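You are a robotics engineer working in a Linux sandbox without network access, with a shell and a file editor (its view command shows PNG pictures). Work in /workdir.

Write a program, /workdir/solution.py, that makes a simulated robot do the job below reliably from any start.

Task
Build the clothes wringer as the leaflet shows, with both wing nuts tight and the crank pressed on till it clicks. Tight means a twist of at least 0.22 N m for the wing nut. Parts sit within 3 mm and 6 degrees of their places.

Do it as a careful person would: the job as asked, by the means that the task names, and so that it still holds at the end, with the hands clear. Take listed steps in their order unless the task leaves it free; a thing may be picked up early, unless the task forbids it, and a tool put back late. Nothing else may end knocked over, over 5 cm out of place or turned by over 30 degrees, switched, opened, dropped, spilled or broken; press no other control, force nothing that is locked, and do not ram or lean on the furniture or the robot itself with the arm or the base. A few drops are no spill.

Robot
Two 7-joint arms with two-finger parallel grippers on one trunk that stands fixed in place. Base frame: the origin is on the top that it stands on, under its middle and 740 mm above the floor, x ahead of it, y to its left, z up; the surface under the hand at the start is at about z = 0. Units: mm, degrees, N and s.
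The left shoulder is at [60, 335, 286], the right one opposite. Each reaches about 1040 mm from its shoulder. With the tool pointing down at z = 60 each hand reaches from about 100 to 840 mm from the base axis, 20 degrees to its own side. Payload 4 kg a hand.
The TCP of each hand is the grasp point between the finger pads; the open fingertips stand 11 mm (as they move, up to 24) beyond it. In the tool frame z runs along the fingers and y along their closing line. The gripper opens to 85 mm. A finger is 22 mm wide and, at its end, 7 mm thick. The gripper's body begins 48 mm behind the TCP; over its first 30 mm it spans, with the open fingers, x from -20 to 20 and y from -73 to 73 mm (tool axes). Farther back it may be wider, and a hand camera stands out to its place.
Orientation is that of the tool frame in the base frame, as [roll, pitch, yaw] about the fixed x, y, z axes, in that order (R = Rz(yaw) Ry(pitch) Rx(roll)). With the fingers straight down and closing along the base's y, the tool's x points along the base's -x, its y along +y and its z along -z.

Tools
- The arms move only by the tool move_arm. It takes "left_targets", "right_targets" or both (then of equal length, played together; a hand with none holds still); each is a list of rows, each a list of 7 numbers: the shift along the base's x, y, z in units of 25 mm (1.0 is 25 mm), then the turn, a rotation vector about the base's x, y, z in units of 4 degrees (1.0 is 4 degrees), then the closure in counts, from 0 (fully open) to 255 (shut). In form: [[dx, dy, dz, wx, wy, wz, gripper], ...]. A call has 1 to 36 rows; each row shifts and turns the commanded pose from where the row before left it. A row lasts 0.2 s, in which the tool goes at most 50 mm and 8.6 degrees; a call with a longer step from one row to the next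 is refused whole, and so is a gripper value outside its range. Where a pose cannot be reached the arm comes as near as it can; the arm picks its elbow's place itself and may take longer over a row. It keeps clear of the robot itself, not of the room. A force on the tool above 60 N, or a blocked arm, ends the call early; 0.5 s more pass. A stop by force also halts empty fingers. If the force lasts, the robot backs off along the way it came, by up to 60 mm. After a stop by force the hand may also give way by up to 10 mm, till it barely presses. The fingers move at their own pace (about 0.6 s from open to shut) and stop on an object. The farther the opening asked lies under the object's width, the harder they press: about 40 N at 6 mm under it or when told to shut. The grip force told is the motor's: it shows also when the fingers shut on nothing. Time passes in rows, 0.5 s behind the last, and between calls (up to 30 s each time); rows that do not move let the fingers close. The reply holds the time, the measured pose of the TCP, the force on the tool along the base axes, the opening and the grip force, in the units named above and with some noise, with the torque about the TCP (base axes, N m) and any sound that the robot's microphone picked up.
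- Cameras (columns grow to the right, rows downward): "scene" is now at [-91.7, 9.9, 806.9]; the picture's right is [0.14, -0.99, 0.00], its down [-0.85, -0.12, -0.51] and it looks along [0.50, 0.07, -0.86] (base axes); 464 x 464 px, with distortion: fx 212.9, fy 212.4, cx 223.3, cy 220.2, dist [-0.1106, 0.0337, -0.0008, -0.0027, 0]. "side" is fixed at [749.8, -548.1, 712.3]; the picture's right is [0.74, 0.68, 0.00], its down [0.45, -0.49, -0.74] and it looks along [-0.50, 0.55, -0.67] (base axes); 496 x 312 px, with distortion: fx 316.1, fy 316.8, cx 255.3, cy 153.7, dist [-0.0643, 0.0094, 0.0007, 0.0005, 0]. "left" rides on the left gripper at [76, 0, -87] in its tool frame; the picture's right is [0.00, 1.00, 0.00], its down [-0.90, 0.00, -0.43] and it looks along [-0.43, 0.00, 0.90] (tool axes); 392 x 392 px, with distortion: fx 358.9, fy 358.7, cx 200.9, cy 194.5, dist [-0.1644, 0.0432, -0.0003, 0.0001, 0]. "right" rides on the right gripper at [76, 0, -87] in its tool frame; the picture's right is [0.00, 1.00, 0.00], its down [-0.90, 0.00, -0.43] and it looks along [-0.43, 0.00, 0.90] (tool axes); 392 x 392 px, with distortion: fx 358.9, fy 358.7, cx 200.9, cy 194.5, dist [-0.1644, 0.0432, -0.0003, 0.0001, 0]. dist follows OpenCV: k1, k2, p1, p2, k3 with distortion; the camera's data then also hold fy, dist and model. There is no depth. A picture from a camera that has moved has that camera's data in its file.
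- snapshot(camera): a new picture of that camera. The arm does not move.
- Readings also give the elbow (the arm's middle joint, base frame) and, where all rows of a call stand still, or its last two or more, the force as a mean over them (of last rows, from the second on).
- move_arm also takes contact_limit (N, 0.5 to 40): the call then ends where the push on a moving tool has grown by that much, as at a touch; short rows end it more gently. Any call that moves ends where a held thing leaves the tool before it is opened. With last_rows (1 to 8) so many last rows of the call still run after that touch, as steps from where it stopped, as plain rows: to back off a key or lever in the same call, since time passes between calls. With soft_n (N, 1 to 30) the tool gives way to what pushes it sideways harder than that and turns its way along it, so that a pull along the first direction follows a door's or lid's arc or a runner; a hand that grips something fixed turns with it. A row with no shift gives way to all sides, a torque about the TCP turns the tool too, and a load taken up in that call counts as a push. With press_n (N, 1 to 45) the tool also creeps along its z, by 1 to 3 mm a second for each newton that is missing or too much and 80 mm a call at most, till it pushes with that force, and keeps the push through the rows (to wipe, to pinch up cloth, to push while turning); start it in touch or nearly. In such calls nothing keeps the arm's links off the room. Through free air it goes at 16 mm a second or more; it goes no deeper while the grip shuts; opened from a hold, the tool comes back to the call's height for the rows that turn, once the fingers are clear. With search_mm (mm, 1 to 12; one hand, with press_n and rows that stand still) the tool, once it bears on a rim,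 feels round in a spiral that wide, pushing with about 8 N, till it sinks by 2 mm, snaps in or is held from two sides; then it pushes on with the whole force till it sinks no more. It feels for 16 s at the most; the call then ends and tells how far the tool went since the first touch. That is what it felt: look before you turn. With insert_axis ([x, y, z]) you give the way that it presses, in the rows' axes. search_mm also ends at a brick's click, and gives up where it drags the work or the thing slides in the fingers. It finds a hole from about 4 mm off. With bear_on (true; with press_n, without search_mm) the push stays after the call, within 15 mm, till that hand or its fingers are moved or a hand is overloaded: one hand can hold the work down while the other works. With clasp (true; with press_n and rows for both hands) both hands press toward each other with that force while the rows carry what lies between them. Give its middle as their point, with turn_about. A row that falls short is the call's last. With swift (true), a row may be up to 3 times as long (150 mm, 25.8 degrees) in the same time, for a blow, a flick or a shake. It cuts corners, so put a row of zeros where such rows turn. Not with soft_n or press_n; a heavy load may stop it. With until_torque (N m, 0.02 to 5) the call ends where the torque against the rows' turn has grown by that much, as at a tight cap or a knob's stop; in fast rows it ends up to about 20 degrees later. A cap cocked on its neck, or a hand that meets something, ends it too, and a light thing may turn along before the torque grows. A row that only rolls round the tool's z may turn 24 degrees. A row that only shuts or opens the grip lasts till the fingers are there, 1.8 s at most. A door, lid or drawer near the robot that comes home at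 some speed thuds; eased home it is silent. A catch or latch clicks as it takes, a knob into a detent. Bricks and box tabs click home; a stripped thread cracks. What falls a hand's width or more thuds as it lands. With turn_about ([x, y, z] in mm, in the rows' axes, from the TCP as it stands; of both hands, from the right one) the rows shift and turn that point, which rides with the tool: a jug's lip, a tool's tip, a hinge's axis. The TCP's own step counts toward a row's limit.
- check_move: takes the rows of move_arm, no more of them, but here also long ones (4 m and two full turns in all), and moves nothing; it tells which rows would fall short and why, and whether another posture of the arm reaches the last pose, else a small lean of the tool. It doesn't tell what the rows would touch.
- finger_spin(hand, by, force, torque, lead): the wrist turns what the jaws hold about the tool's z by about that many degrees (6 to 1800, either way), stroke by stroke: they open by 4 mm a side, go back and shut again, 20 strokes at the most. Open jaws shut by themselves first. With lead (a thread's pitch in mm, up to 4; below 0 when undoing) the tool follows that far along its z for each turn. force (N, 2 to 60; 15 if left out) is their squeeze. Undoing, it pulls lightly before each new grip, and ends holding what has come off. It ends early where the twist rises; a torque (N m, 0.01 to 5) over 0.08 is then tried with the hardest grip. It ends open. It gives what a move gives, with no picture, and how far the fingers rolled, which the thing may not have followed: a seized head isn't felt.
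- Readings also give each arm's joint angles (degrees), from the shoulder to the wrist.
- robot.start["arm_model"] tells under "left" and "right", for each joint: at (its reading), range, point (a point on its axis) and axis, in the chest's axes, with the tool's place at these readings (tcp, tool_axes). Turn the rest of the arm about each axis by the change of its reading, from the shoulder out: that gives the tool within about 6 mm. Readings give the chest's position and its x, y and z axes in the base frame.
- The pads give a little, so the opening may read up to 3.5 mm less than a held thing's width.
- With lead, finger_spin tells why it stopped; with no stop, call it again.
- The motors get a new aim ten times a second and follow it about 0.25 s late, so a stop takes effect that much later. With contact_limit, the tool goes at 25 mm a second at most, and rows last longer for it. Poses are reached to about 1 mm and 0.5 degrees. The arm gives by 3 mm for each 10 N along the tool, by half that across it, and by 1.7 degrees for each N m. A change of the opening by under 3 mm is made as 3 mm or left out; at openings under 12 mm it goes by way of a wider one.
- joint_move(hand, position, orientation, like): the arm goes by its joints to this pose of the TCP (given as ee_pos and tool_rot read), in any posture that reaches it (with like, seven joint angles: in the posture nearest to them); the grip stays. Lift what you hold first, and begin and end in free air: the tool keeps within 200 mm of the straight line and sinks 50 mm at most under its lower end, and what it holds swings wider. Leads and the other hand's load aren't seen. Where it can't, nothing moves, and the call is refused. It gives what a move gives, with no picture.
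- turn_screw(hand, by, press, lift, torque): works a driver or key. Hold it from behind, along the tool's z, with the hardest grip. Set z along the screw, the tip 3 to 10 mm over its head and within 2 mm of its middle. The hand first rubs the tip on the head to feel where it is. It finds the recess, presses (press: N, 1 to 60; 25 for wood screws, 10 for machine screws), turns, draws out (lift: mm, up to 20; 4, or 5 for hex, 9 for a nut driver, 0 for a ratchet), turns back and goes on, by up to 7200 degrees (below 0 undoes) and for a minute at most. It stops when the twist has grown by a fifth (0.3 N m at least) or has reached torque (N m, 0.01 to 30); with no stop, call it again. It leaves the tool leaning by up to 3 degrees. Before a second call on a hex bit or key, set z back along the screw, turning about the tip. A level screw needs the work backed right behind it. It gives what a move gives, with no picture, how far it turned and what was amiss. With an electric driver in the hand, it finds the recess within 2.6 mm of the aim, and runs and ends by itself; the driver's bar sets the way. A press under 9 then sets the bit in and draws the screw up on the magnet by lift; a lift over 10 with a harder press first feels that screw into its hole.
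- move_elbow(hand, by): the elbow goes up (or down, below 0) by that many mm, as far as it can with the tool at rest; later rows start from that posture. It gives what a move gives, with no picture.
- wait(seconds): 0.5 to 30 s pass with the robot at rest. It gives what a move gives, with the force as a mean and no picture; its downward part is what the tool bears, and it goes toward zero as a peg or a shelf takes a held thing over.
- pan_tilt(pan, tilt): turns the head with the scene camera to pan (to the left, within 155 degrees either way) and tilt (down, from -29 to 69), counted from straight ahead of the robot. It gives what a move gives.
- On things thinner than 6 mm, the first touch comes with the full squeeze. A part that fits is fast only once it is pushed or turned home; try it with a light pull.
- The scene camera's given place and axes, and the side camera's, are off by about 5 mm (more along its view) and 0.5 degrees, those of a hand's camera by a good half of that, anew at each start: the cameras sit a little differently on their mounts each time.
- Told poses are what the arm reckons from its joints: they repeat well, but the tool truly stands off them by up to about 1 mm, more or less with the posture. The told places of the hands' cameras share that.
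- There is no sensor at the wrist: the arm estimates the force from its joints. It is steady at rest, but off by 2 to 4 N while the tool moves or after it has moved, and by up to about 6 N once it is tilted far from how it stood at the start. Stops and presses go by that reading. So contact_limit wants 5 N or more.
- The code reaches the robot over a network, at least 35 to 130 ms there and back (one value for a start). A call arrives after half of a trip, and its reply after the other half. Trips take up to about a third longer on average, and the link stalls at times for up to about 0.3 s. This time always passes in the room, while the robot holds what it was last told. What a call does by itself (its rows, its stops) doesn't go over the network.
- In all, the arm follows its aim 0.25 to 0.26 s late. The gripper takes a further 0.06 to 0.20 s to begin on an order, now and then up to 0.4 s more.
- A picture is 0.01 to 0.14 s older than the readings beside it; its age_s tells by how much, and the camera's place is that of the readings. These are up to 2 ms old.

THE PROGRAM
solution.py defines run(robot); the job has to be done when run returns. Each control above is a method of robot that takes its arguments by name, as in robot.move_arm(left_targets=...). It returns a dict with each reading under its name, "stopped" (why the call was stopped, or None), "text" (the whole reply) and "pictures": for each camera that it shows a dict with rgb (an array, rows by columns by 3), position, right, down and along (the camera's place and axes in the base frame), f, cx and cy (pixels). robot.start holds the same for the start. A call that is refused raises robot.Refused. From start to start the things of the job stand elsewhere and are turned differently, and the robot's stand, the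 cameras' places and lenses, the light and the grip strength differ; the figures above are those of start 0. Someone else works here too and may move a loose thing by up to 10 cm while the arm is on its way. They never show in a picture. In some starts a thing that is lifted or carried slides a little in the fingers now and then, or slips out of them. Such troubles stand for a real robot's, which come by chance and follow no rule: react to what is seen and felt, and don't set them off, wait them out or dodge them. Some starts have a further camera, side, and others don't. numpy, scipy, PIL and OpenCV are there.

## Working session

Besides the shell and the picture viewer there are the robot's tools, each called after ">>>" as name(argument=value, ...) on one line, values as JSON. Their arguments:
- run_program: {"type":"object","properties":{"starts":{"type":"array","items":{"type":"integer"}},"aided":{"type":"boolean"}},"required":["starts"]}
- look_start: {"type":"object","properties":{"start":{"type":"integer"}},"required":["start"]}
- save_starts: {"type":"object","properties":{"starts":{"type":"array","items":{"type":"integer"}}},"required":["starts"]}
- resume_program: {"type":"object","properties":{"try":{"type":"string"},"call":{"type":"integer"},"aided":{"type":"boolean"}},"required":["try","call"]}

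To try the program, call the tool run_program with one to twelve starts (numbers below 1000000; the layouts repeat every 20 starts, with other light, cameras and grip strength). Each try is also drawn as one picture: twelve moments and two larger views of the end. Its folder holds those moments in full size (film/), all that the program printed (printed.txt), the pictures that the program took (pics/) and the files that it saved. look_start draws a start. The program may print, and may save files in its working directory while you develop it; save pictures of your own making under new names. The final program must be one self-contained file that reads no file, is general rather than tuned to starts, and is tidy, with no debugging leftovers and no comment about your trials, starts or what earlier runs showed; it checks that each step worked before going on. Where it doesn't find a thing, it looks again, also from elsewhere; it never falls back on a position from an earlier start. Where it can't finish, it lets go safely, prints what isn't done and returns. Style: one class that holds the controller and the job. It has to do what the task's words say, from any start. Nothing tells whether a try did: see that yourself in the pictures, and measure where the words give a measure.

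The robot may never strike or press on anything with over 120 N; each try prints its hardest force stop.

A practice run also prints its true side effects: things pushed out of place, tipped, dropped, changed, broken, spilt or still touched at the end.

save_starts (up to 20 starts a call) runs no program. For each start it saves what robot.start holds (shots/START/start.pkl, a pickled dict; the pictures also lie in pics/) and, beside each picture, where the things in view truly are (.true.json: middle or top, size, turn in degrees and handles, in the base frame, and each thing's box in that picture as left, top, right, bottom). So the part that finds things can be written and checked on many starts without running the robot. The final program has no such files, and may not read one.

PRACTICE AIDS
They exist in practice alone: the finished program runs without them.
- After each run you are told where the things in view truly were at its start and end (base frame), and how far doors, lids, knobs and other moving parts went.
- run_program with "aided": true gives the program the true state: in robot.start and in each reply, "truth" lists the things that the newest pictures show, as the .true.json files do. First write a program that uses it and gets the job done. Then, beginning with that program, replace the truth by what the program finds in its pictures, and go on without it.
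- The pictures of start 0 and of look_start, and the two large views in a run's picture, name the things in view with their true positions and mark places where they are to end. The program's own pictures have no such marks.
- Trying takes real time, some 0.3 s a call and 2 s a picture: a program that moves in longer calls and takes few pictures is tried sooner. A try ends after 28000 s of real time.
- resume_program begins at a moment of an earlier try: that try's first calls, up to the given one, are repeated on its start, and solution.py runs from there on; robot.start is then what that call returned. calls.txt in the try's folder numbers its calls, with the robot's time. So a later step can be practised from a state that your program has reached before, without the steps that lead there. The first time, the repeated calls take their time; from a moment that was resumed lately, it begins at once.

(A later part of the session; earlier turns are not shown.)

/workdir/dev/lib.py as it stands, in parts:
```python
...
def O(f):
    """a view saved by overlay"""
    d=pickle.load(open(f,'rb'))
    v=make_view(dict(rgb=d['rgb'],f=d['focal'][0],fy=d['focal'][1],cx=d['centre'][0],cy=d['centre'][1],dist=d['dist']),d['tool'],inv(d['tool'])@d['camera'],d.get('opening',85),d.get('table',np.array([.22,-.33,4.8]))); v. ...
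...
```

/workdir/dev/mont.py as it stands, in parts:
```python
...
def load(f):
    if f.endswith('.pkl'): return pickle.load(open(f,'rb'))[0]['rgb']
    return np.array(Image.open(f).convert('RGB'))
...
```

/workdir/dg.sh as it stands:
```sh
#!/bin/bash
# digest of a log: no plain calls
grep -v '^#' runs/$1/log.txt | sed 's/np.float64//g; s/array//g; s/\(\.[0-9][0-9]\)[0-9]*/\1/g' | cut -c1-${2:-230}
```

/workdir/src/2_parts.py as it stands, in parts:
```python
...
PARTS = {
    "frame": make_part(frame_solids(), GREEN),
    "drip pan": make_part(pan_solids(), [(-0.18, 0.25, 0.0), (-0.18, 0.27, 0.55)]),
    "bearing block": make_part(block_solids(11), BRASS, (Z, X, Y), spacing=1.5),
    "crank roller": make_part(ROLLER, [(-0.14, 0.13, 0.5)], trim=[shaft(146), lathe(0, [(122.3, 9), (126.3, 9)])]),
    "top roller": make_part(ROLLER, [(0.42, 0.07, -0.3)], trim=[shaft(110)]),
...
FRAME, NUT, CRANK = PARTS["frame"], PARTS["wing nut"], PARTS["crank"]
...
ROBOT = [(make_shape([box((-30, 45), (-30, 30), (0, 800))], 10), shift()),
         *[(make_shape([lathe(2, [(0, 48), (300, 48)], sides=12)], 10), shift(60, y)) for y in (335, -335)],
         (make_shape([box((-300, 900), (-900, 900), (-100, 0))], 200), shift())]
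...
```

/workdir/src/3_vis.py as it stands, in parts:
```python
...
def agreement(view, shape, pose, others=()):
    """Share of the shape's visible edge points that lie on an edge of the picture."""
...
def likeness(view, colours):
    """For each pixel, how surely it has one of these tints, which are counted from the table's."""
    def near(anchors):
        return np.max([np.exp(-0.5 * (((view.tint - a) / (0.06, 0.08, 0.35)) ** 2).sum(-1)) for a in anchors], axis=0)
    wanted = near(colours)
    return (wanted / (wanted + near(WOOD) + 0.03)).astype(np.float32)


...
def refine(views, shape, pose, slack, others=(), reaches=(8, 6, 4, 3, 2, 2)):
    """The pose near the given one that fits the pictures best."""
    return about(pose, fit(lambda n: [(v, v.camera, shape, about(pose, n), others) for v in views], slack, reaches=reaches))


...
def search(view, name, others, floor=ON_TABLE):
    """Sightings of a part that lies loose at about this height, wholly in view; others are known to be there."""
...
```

View /tmp/m.png

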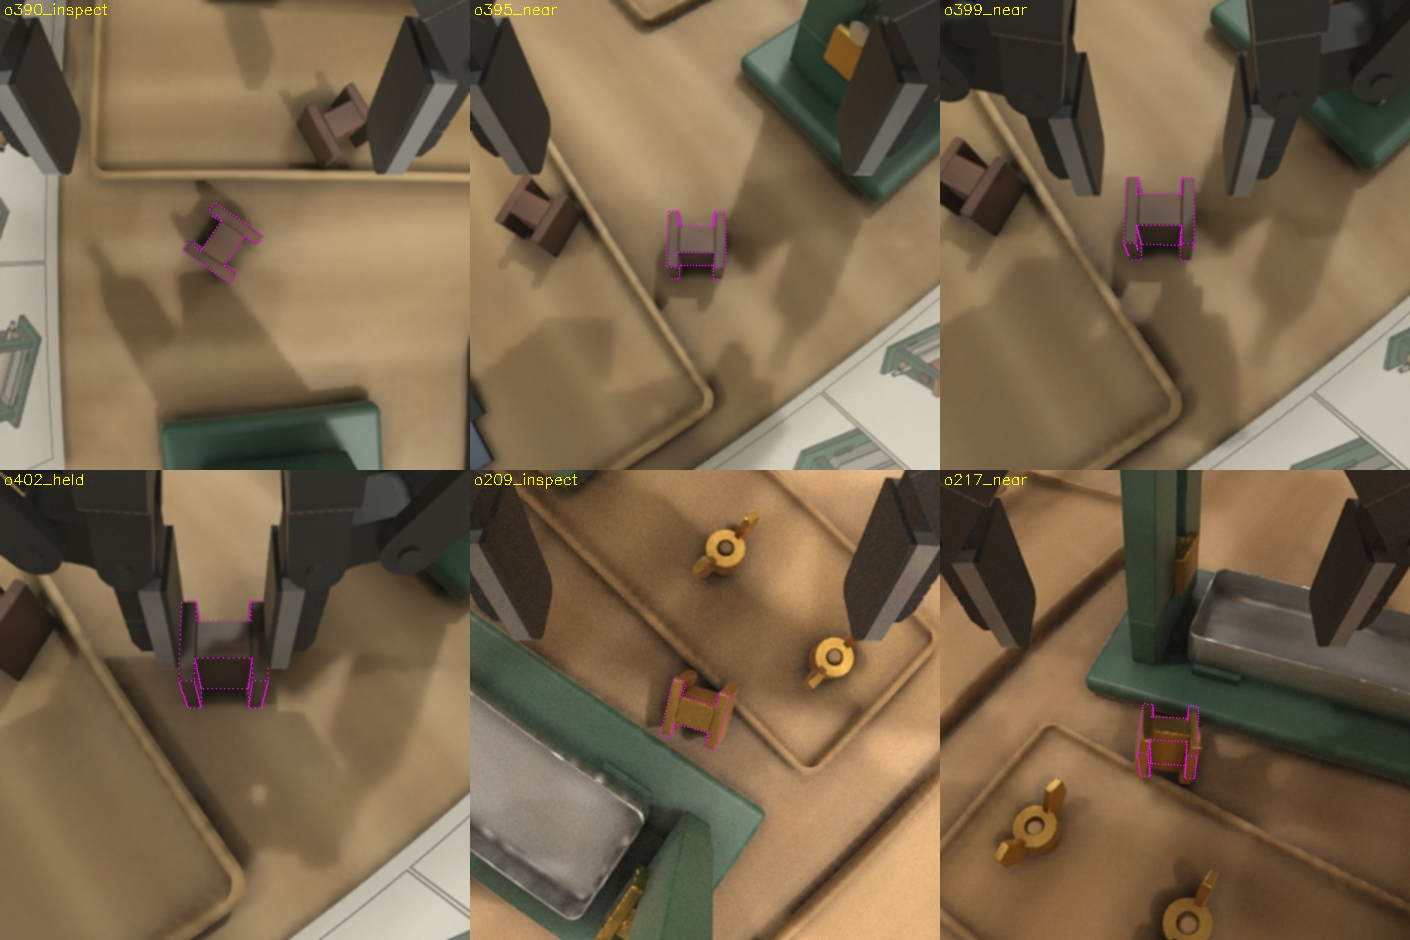

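```bash
cd /workdir; ./dg.sh 030_start47 210 | grep -E "^calibrate|SEATED (top|crank) roller|^held" | head -14; ls runs/030_start47 | grep -E "o4[4-7][0-9]_.*jpg" | tr '\n' ' '; for r in runs/030_* runs/027_*; do echo $r $(grep -E "^held" $r/log.txt | awk '{print $2}' | tr -d '[' | head -3 | tr '\n' ' ') / $(grep ^calibrate $r/log.txt | cut -c10-70 | tr '\n' ' '); done
```

```text
calibrate [-1.54 -1.91 0.03 -3.09 0.51 -0.04 -0.21 0.26 0. ] [0.79, 0.74, 0.84, 0.75, 0.74, 0.73] [371.28 28.56 0. 0. 0. 95.48]
calibrate [-2.41 -2.38 -0.12 0.19 -0.55 -4.77 -0.28 0.25 0.09] [0.9, 0.79, 0.88, 0.72, 0.83, 0.78] [370.41 28.09 0. 0. 0. 95.34]
held [-1.9 -0.19 -0.86 -0.13 0.06 -0.08] seen [-1.84 -0.17 -1.05 -0.13 -0.07 -0.1 ] 0.79 0.81 TRUE [330.0, 244.0, 15.0] y0.0 t0 d[0.24 2.4 0.51]
held [0.18 -0.14 -0.06 -0.18 0.03 0.24] seen [-0.26 -0.12 0.88 -0.17 -0.3 0.22] 0.83 0.81 TRUE [237.0, -255.0, 15.0] y-89.0 t0 d[-1.31 -0.46 -0.18]
held [0.47 0. 0.13 0.12 -0.22 -0.11] seen [0.04 0. 1.21 0.09 -1.03 -0.09] 0.85 0.88 TRUE [299.0, -254.0, 15.0] y-90.0 t0 d[-0.4 -0.23 -0.19]
held [-0.04 -0.07 -0.3 -0.24 0.02 -0.12] seen [0.07 -0.07 -0.23 -0.24 -0.13 -0.12] 0.94 0.94 TRUE [330.0, 391.0, 24.0] y-90.0 t90 d[0.11 0.57 0.06]
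SEATED crank roller True [0.11 0.72 0.33 -0.01 0.01 -0.02] 0.79 0.88 TRUE [368.0, 45.0, 73.0] y5.0 t90 d[-1.05 0.22 0.27]
held [1.52 -0.06 0.18 0.14 0.19 -0.21] seen [1.49 -0.01 0.44 0.11 0.25 -0.01] 0.72 0.78 TRUE [315.0, 321.0, 24.0] y-90.0 t90 d[1.64 0.42 0.18]
SEATED top roller False [-0.25 2.72 -0.61 0.04 0.1 -0.3 ] 0.57 0.0 TRUE [253.0, 100.0, 28.0] y178.0 t87 d[82.35 107.87 -83.62]
SEATED top roller False [-0.2 2.63 -0.76 0.04 0.12 -0.22] 0.58 0.0 TRUE [253.0, 100.0, 28.0] y178.0 t87 d[82.48 107.85 -83.44]
held [-0.84 -0.22 -0.56 0.28 0.04 0.5 ] seen [-1.23 -0.16 -0.42 0.28 1.62 0.17] 0.67 0.86 TRUE [253.0, 100.0, 28.0] y178.0 t87 d[5.43 1.4 1.15]
SEATED top roller True [-1.46 0.39 0.47 -0.01 0.38 0.4 ] 0.93 0.89 TRUE [371.0, 24.0, 112.0] y-174.0 t90 d[-3.05 0.34 -0.79]
held [-0.43 0.04 0.29 0.05 0.01 -0.4 ] seen [-1.09 0.06 1.77 0.03 -0.26 -0.39] 0.66 0.8 TRUE [447.0, -270.0, 18.0] y-142.0 t0 d[-2.43 -1.17 -0. ]
held [-1.54 -0.08 -0.61 0.05 0.09 -0.22] seen [-2.33 -0. 0.88 0. 0.14 -0.2 ] 0.76 0.84 TRUE [406.0, -177.0, 14.0] y-125.0 t0 d[2.41 0.61 0.45]
o442_near.jpg o446_near.jpg o449_held.jpg o457_aim.jpg o460_aim.jpg o464_aim.jpg o468_aim.jpg o472_aim.jpg o476_aim.jpg runs/030_start40 1.05 -0.08 0.61 / [-0.1 -3.37 0.03 -0.32 1.24 0.69 -0.1 0.03 0.09] [0.83, 0.87 [0.4 -4.23 -0.1 1.06 4.39 -2.2 -0.1 0.15 -0.03] [0.89, 0.85,
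runs/030_start41 0.59 0.87 0.74 / [2.06 3.23 0.39 0.11 1.4 -5.76 -0.07 0.2 -0.01] [0.81, 0.81, [2.01 2.44 0.2 -0.05 0.97 2.49 -0.22 -0.12 -0.17] [0.84, 0.7
runs/030_start43 0.31 -0.99 -0.37 / [-1.5 -1.21 -0.11 -1.49 0.62 4.74 0.03 0. 0.04] [0.89, 0.85, [-2.2 -0.56 -0.36 1.46 -0.61 3.38 0.07 0.31 -0.16] [0.84, 0.
runs/030_start44 0.32 2.07 0.82 / [-0.19 1.22 -0.04 1.02 -0.06 2.22 0.17 -0.11 0.02] [0.88, 0. [0.62 0.81 -0.06 1.97 2.5 3.03 -0. -0.08 -0.08] [0.88, 0.87,
runs/030_start47 -1.9 0.18 0.47 / [-1.54 -1.91 0.03 -3.09 0.51 -0.04 -0.21 0.26 0. ] [0.79, 0. [-2.41 -2.38 -0.12 0.19 -0.55 -4.77 -0.28 0.25 0.09] [0.9, 0
runs/030_start51 0.72 -1.92 0.89 / [0.68 -0.19 0.25 1.33 -0.47 6.04 0.07 -0.03 -0.2 ] [0.82, 0. [0.43 -0.25 0.35 3.28 0.44 -1.08 0.01 0.19 0.15] [0.85, 0.79
runs/030_start52 0.38 0.07 0.08 / [-0.6 1.88 0.05 -0.28 0.16 -0.19 0.36 -0.1 0. ] [0.86, 0.88, [-0.02 1.35 -0.03 1.59 0.81 -1.99 0.26 -0.02 -0.22] [0.88, 0
runs/030_start53 -0.11 -0. -0.2 / [4.86 1.02 -0.18 4.44 -0.89 -2.96 0.09 -0.05 0.2 ] [0.87, 0. [5.62 0.46 -0.44 -0.4 1.1 -1.87 -0.06 0.13 -0.16] [0.79, 0.7
runs/030_start55 0.29 / [-0.74 -5.21 0.16 -0.27 3.53 1.42 -0.13 -0.13 -0.14] [0.81, [-1.26 -4.58 0.15 0.74 1.38 -0.33 0.14 0.09 -0.08] [0.87, 0.
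runs/030_start57 0.92 / [7.16 1.26 0.06 3.06 -1.72 -1.1 -0.02 0.48 -0.15] [0.88, 0.8 [7.58 1.28 0.04 -0.44 4.07 -1.94 0.28 0.07 0.08] [0.83, 0.76
runs/030_start59 0.53 0.15 0.93 / [2.51 -2.75 0.01 1.45 3.41 1.68 0.16 0.15 0.03] [0.86, 0.85, [1.98 -2.91 -0.17 -1.65 1.42 5.21 0. 0.22 0.03] [0.84, 0.87,
runs/030_start62 0.35 0.88 1.36 / [0.54 -1.11 -0.03 -2.76 2.33 -1.67 0.29 0.4 0.07] [0.85, 0.8 [0.28 -2.18 0.04 0.72 1.08 -0.69 0.25 -0.09 -0.01] [0.89, 0.
runs/027_start20 0.24 0.33 -0.06 / [0.27 2.84 -0.07 3.82 -0.56 2.82 0.2 0.11 0.13] [0.84, 0.9, [0.58 2.73 -0.12 -0.48 0.97 2.27 -0.15 -0.07 0.12] [0.84, 0.
runs/027_start24 0.37 0.68 -0.32 / [-1.21 2.22 0.22 -1.29 -2.19 8.23 0.11 -0.01 -0.11] [0.84, 0 [-0.87 2.82 0.23 1.13 0.04 5.2 0.09 0.17 -0.04] [0.87, 0.86,
runs/027_start30 1.2 1.84 1. / [-0.51 -4.23 0.05 -0.2 1.35 -0.37 -0.12 -0.1 -0.02] [0.83, 0 [0.11 -4.31 0.05 3.25 -1.72 1.13 -0.01 0.32 0.26] [0.9, 0.82
runs/027_start32 0.05 0.34 0.82 / [1.64 -0.32 0.07 -0.4 -2.68 2.01 0.11 0.12 -0.09] [0.82, 0.7 [1.02 0.1 0.13 -0.65 -0.44 -2.33 -0.04 -0.01 -0.03] [0.84, 0
runs/027_start36 0.79 0.27 1.75 / [3.88 2.26 -0.21 4.44 0.39 2.94 0.49 -0.01 0.2 ] [0.86, 0.79 [4.3 2.06 -0.33 -1.23 1.32 -3.62 -0.09 -0.16 0.18] [0.9, 0.8
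runs/027_start38 -0.09 0.09 1.04 / [-3.88 1.09 -0.09 -4.92 -0.57 -1.25 0.25 0.13 0.1 ] [0.88, 0 [-3.4 1.15 -0.03 3.65 -0.92 0.46 -0.11 -0.21 -0.01] [0.91, 0
runs/027_start45 0.53 0.55 0.1 / [3.33 3.11 0.2 2.58 -2.37 2.44 0.23 0.04 -0.28] [0.84, 0.84, [4.11 3.04 0.32 -0.43 2.43 0.46 0.11 -0.12 0.08] [0.92, 0.84
runs/027_start66 0.36 -0.34 0.58 / [-1.09 1.1 -0.07 -1.51 -2.31 1.14 -0.11 0.02 0.1 ] [0.86, 0. [-1.19 0.88 -0.13 0.21 -0.13 -5.78 -0.42 -0.04 0.11] [0.89,
```

```bash
cd /workdir
cat dev/ed.py; python3 - <<'E'
exec(open('/workdir/dev/lib.py').read())
v=O('/workdir/runs/030_start47/o390_inspect.pkl'); P=v.poses[0]; part=PARTS['pressure block']
d=pickle.load(open(v.name,'rb')); oth=[(FRAME,d['frame'])]+ROBOT
for n,f in dict(agree=lambda:agreement(v,part,P,oth),refine=lambda:refine([v],part,P,[3]*6,oth),like=lambda:likeness(v,part.colours),search=lambda:search(v,'pressure block',oth)).items():
    t=time.time(); f(); print(n,round(time.time()-t,4))
print({n:len(p.point) for n,p in PARTS.items()})
E
```

```text
P='/workdir/src/2_parts.py'; V='/workdir/src/3_vis.py'; C='/workdir/src/4_ctl.py'; G='/workdir/src/1_geo.py'
def sub(f,a,b):
    s=open(f).read(); assert s.count(a)==1,(a,s.count(a)); open(f,'w').write(s.replace(a,b))
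def between(f,a,b,new):
    s=open(f).read(); assert s.count(a)==1,(a,s.count(a)); i=s.index(a); j=s.index(b,i+1); open(f,'w').write(s[:i]+new+s[j:])
agree 0.0022
refine 0.0158
like 0.0197
search 0.6646
{'frame': 2532, 'drip pan': 630, 'bearing block': 356, 'crank roller': 3304, 'top roller': 2896, 'pressure block': 404, 'leaf spring': 420, 'top bar': 500, 'wing nut': 416, 'crank': 1483}
```

```bash
cd /workdir; grep -h "^plan" runs/02[78]_*/log.txt runs/030_*/log.txt | grep -v None | python3 -c "
import sys,re,collections,numpy as np
d=collections.defaultdict(list)
for l in sys.stdin:
    m=re.match(r'plan ([a-z ]+) ([0-9.]+) ',l); d[m[1]].append(float(m[2]))
for k,v in d.items(): print(k,len(v),np.percentile(v,[0,50,90,100]).round(2))"; cat dev/t_plan.py | head -30; cat src/exp7.py
```

```text
crank 61 [0.35 0.58 1.7  2.9 ]
drip pan 23 [0.32 0.57 0.8  1.  ]
bearing block 64 [0.67 0.89 1.75 2.71]
crank roller 15 [0.51 0.76 0.89 0.91]
top roller 15 [0.4  0.6  0.66 0.97]
pressure block 52 [0.36 0.49 0.61 1.35]
leaf spring 11 [0.27 0.4  0.43 0.45]
top bar 20 [0.28 0.41 0.58 0.68]
wing nut 60 [0.05 0.32 1.32 2.65]
import sys,glob,json,time
src=open('/workdir/solution.py').read(); exec(src)
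OUT=[]
def log(*a): OUT.append(a)
for s in map(int,sys.argv[1:]):
    T={}
    for f in glob.glob(f'/workdir/shots/{s}/**/*.true.json',recursive=True):
        d=json.load(open(f)); d=d if isinstance(d,list) else d.get('things',d)
        for t in d: T[t['name'],tuple(t['centre'])]=t
    w=Wringer.__new__(Wringer); w.hand='left'; w.load=None; w.built=[]; w.loose=[]; w.shunned=[]; w.fixtures=list(ROBOT)
    for t in T.values():
        n=t['name'].replace('wringer ','')
        if n=='frame': w.frames={h:true_pose(t) for h in SIDE}
        elif n=='leaflet': w.fixtures.append((LEAFLET,shift(t['centre'][0]-96,t['centre'][1])))
        elif n in PARTS: w.loose.append(SimpleNamespace(name=n,part=PARTS[n],pose=true_pose(t),middle=np.array(t['centre'],float)))
    t0=time.time(); OUT.clear(); w.choose_crank_end(); line=[f"ends {OUT[0][2]} {OUT[1][2]}"]
    for st in STEPS:
        th=[t for t in w.loose if t.name==st.name]
        p=w.plan(th,st.holds,[st.seat@t for t in st.turns],st.lifts); thing=p.thing if p.hand else th[0]
        if st.name=='wing nut' and abs(thing.pose[2,2])<.7:
            P0=thing.pose
            for k in (18,-18):
                thing.pose=P0@turn(Z,k)
                p=w.plan([thing],TIPPING_HOLDS[st.name],[shift(z=182)@turn(Z,a)@NUT_ON_RIM for a in range(0,360,20)]); line.append(f"TIP {p.hand[0]}{p.cost:.1f} h{[h is p.hold for h in TIPPING_HOLDS[st.name]].index(True)} {norm(lean_of(thing.pose@p.hold.tool)):.0f}({p.dev[0]:.1f},{p.dev[1]:.1f},{p.dev[2][0]:.1f})" if p.hand else 'tip NONE')
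            p.place=p.place@inv(NUT_ON_RIM)
            thing.pose=w.frames['left']@p.place; p=w.plan([thing],st.holds,[st.seat@t for t in st.turns])
        line.append(f"{st.name[:4]} {p.hand[0]}{p.cost:.1f}"+(f"({p.dev[0]:.1f},{p.dev[1]:.1f},{p.dev[2][0]:.1f},{p.lift})" if p.cost>0.9 else '') if p.hand else st.name+' NONE')
        if p.hand: w.hand=p.hand
        w.loose=[t for t in w.loose if t is not thing]; w.built.append((st.part,st.seat))
    print(s,' | '.join(line),f'{time.time()-t0:.0f}s',flush=True)


def _build(self):
    self.persist("looking round", self.prepare)
    bar, nut = STEPS[8], STEPS[9]
    self.do_step(bar)
    self.todo = [nut, nut] + [s for s in STEPS if s.name not in ('top bar', 'wing nut')]
    keep(self, 'bar')
    def go(again):
        things = sorted([t for t in self.loose if t.name == 'wing nut'], key=lambda t: abs(t.pose[2, 2]))
        thing = things[0]
        self.inspect(thing)
        if tipped(thing): self.stand_up(thing)
        plan = self.plan([thing], nut.holds, [nut.seat @ t for t in nut.turns])
        self.take(plan); self.insert(nut, plan); self.let_go()
        require(self.see_seated(nut) is not None or self.seated(nut), "it does not sit in its place")
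        log('NUT ON')
    for attempt in range(3):
        try:
            if attempt: self.recover(); self.look_round(attempt - 1)
            return go(attempt)
        except RuntimeError as e: log('TROUBLE', e)
Wringer.build = _build
```

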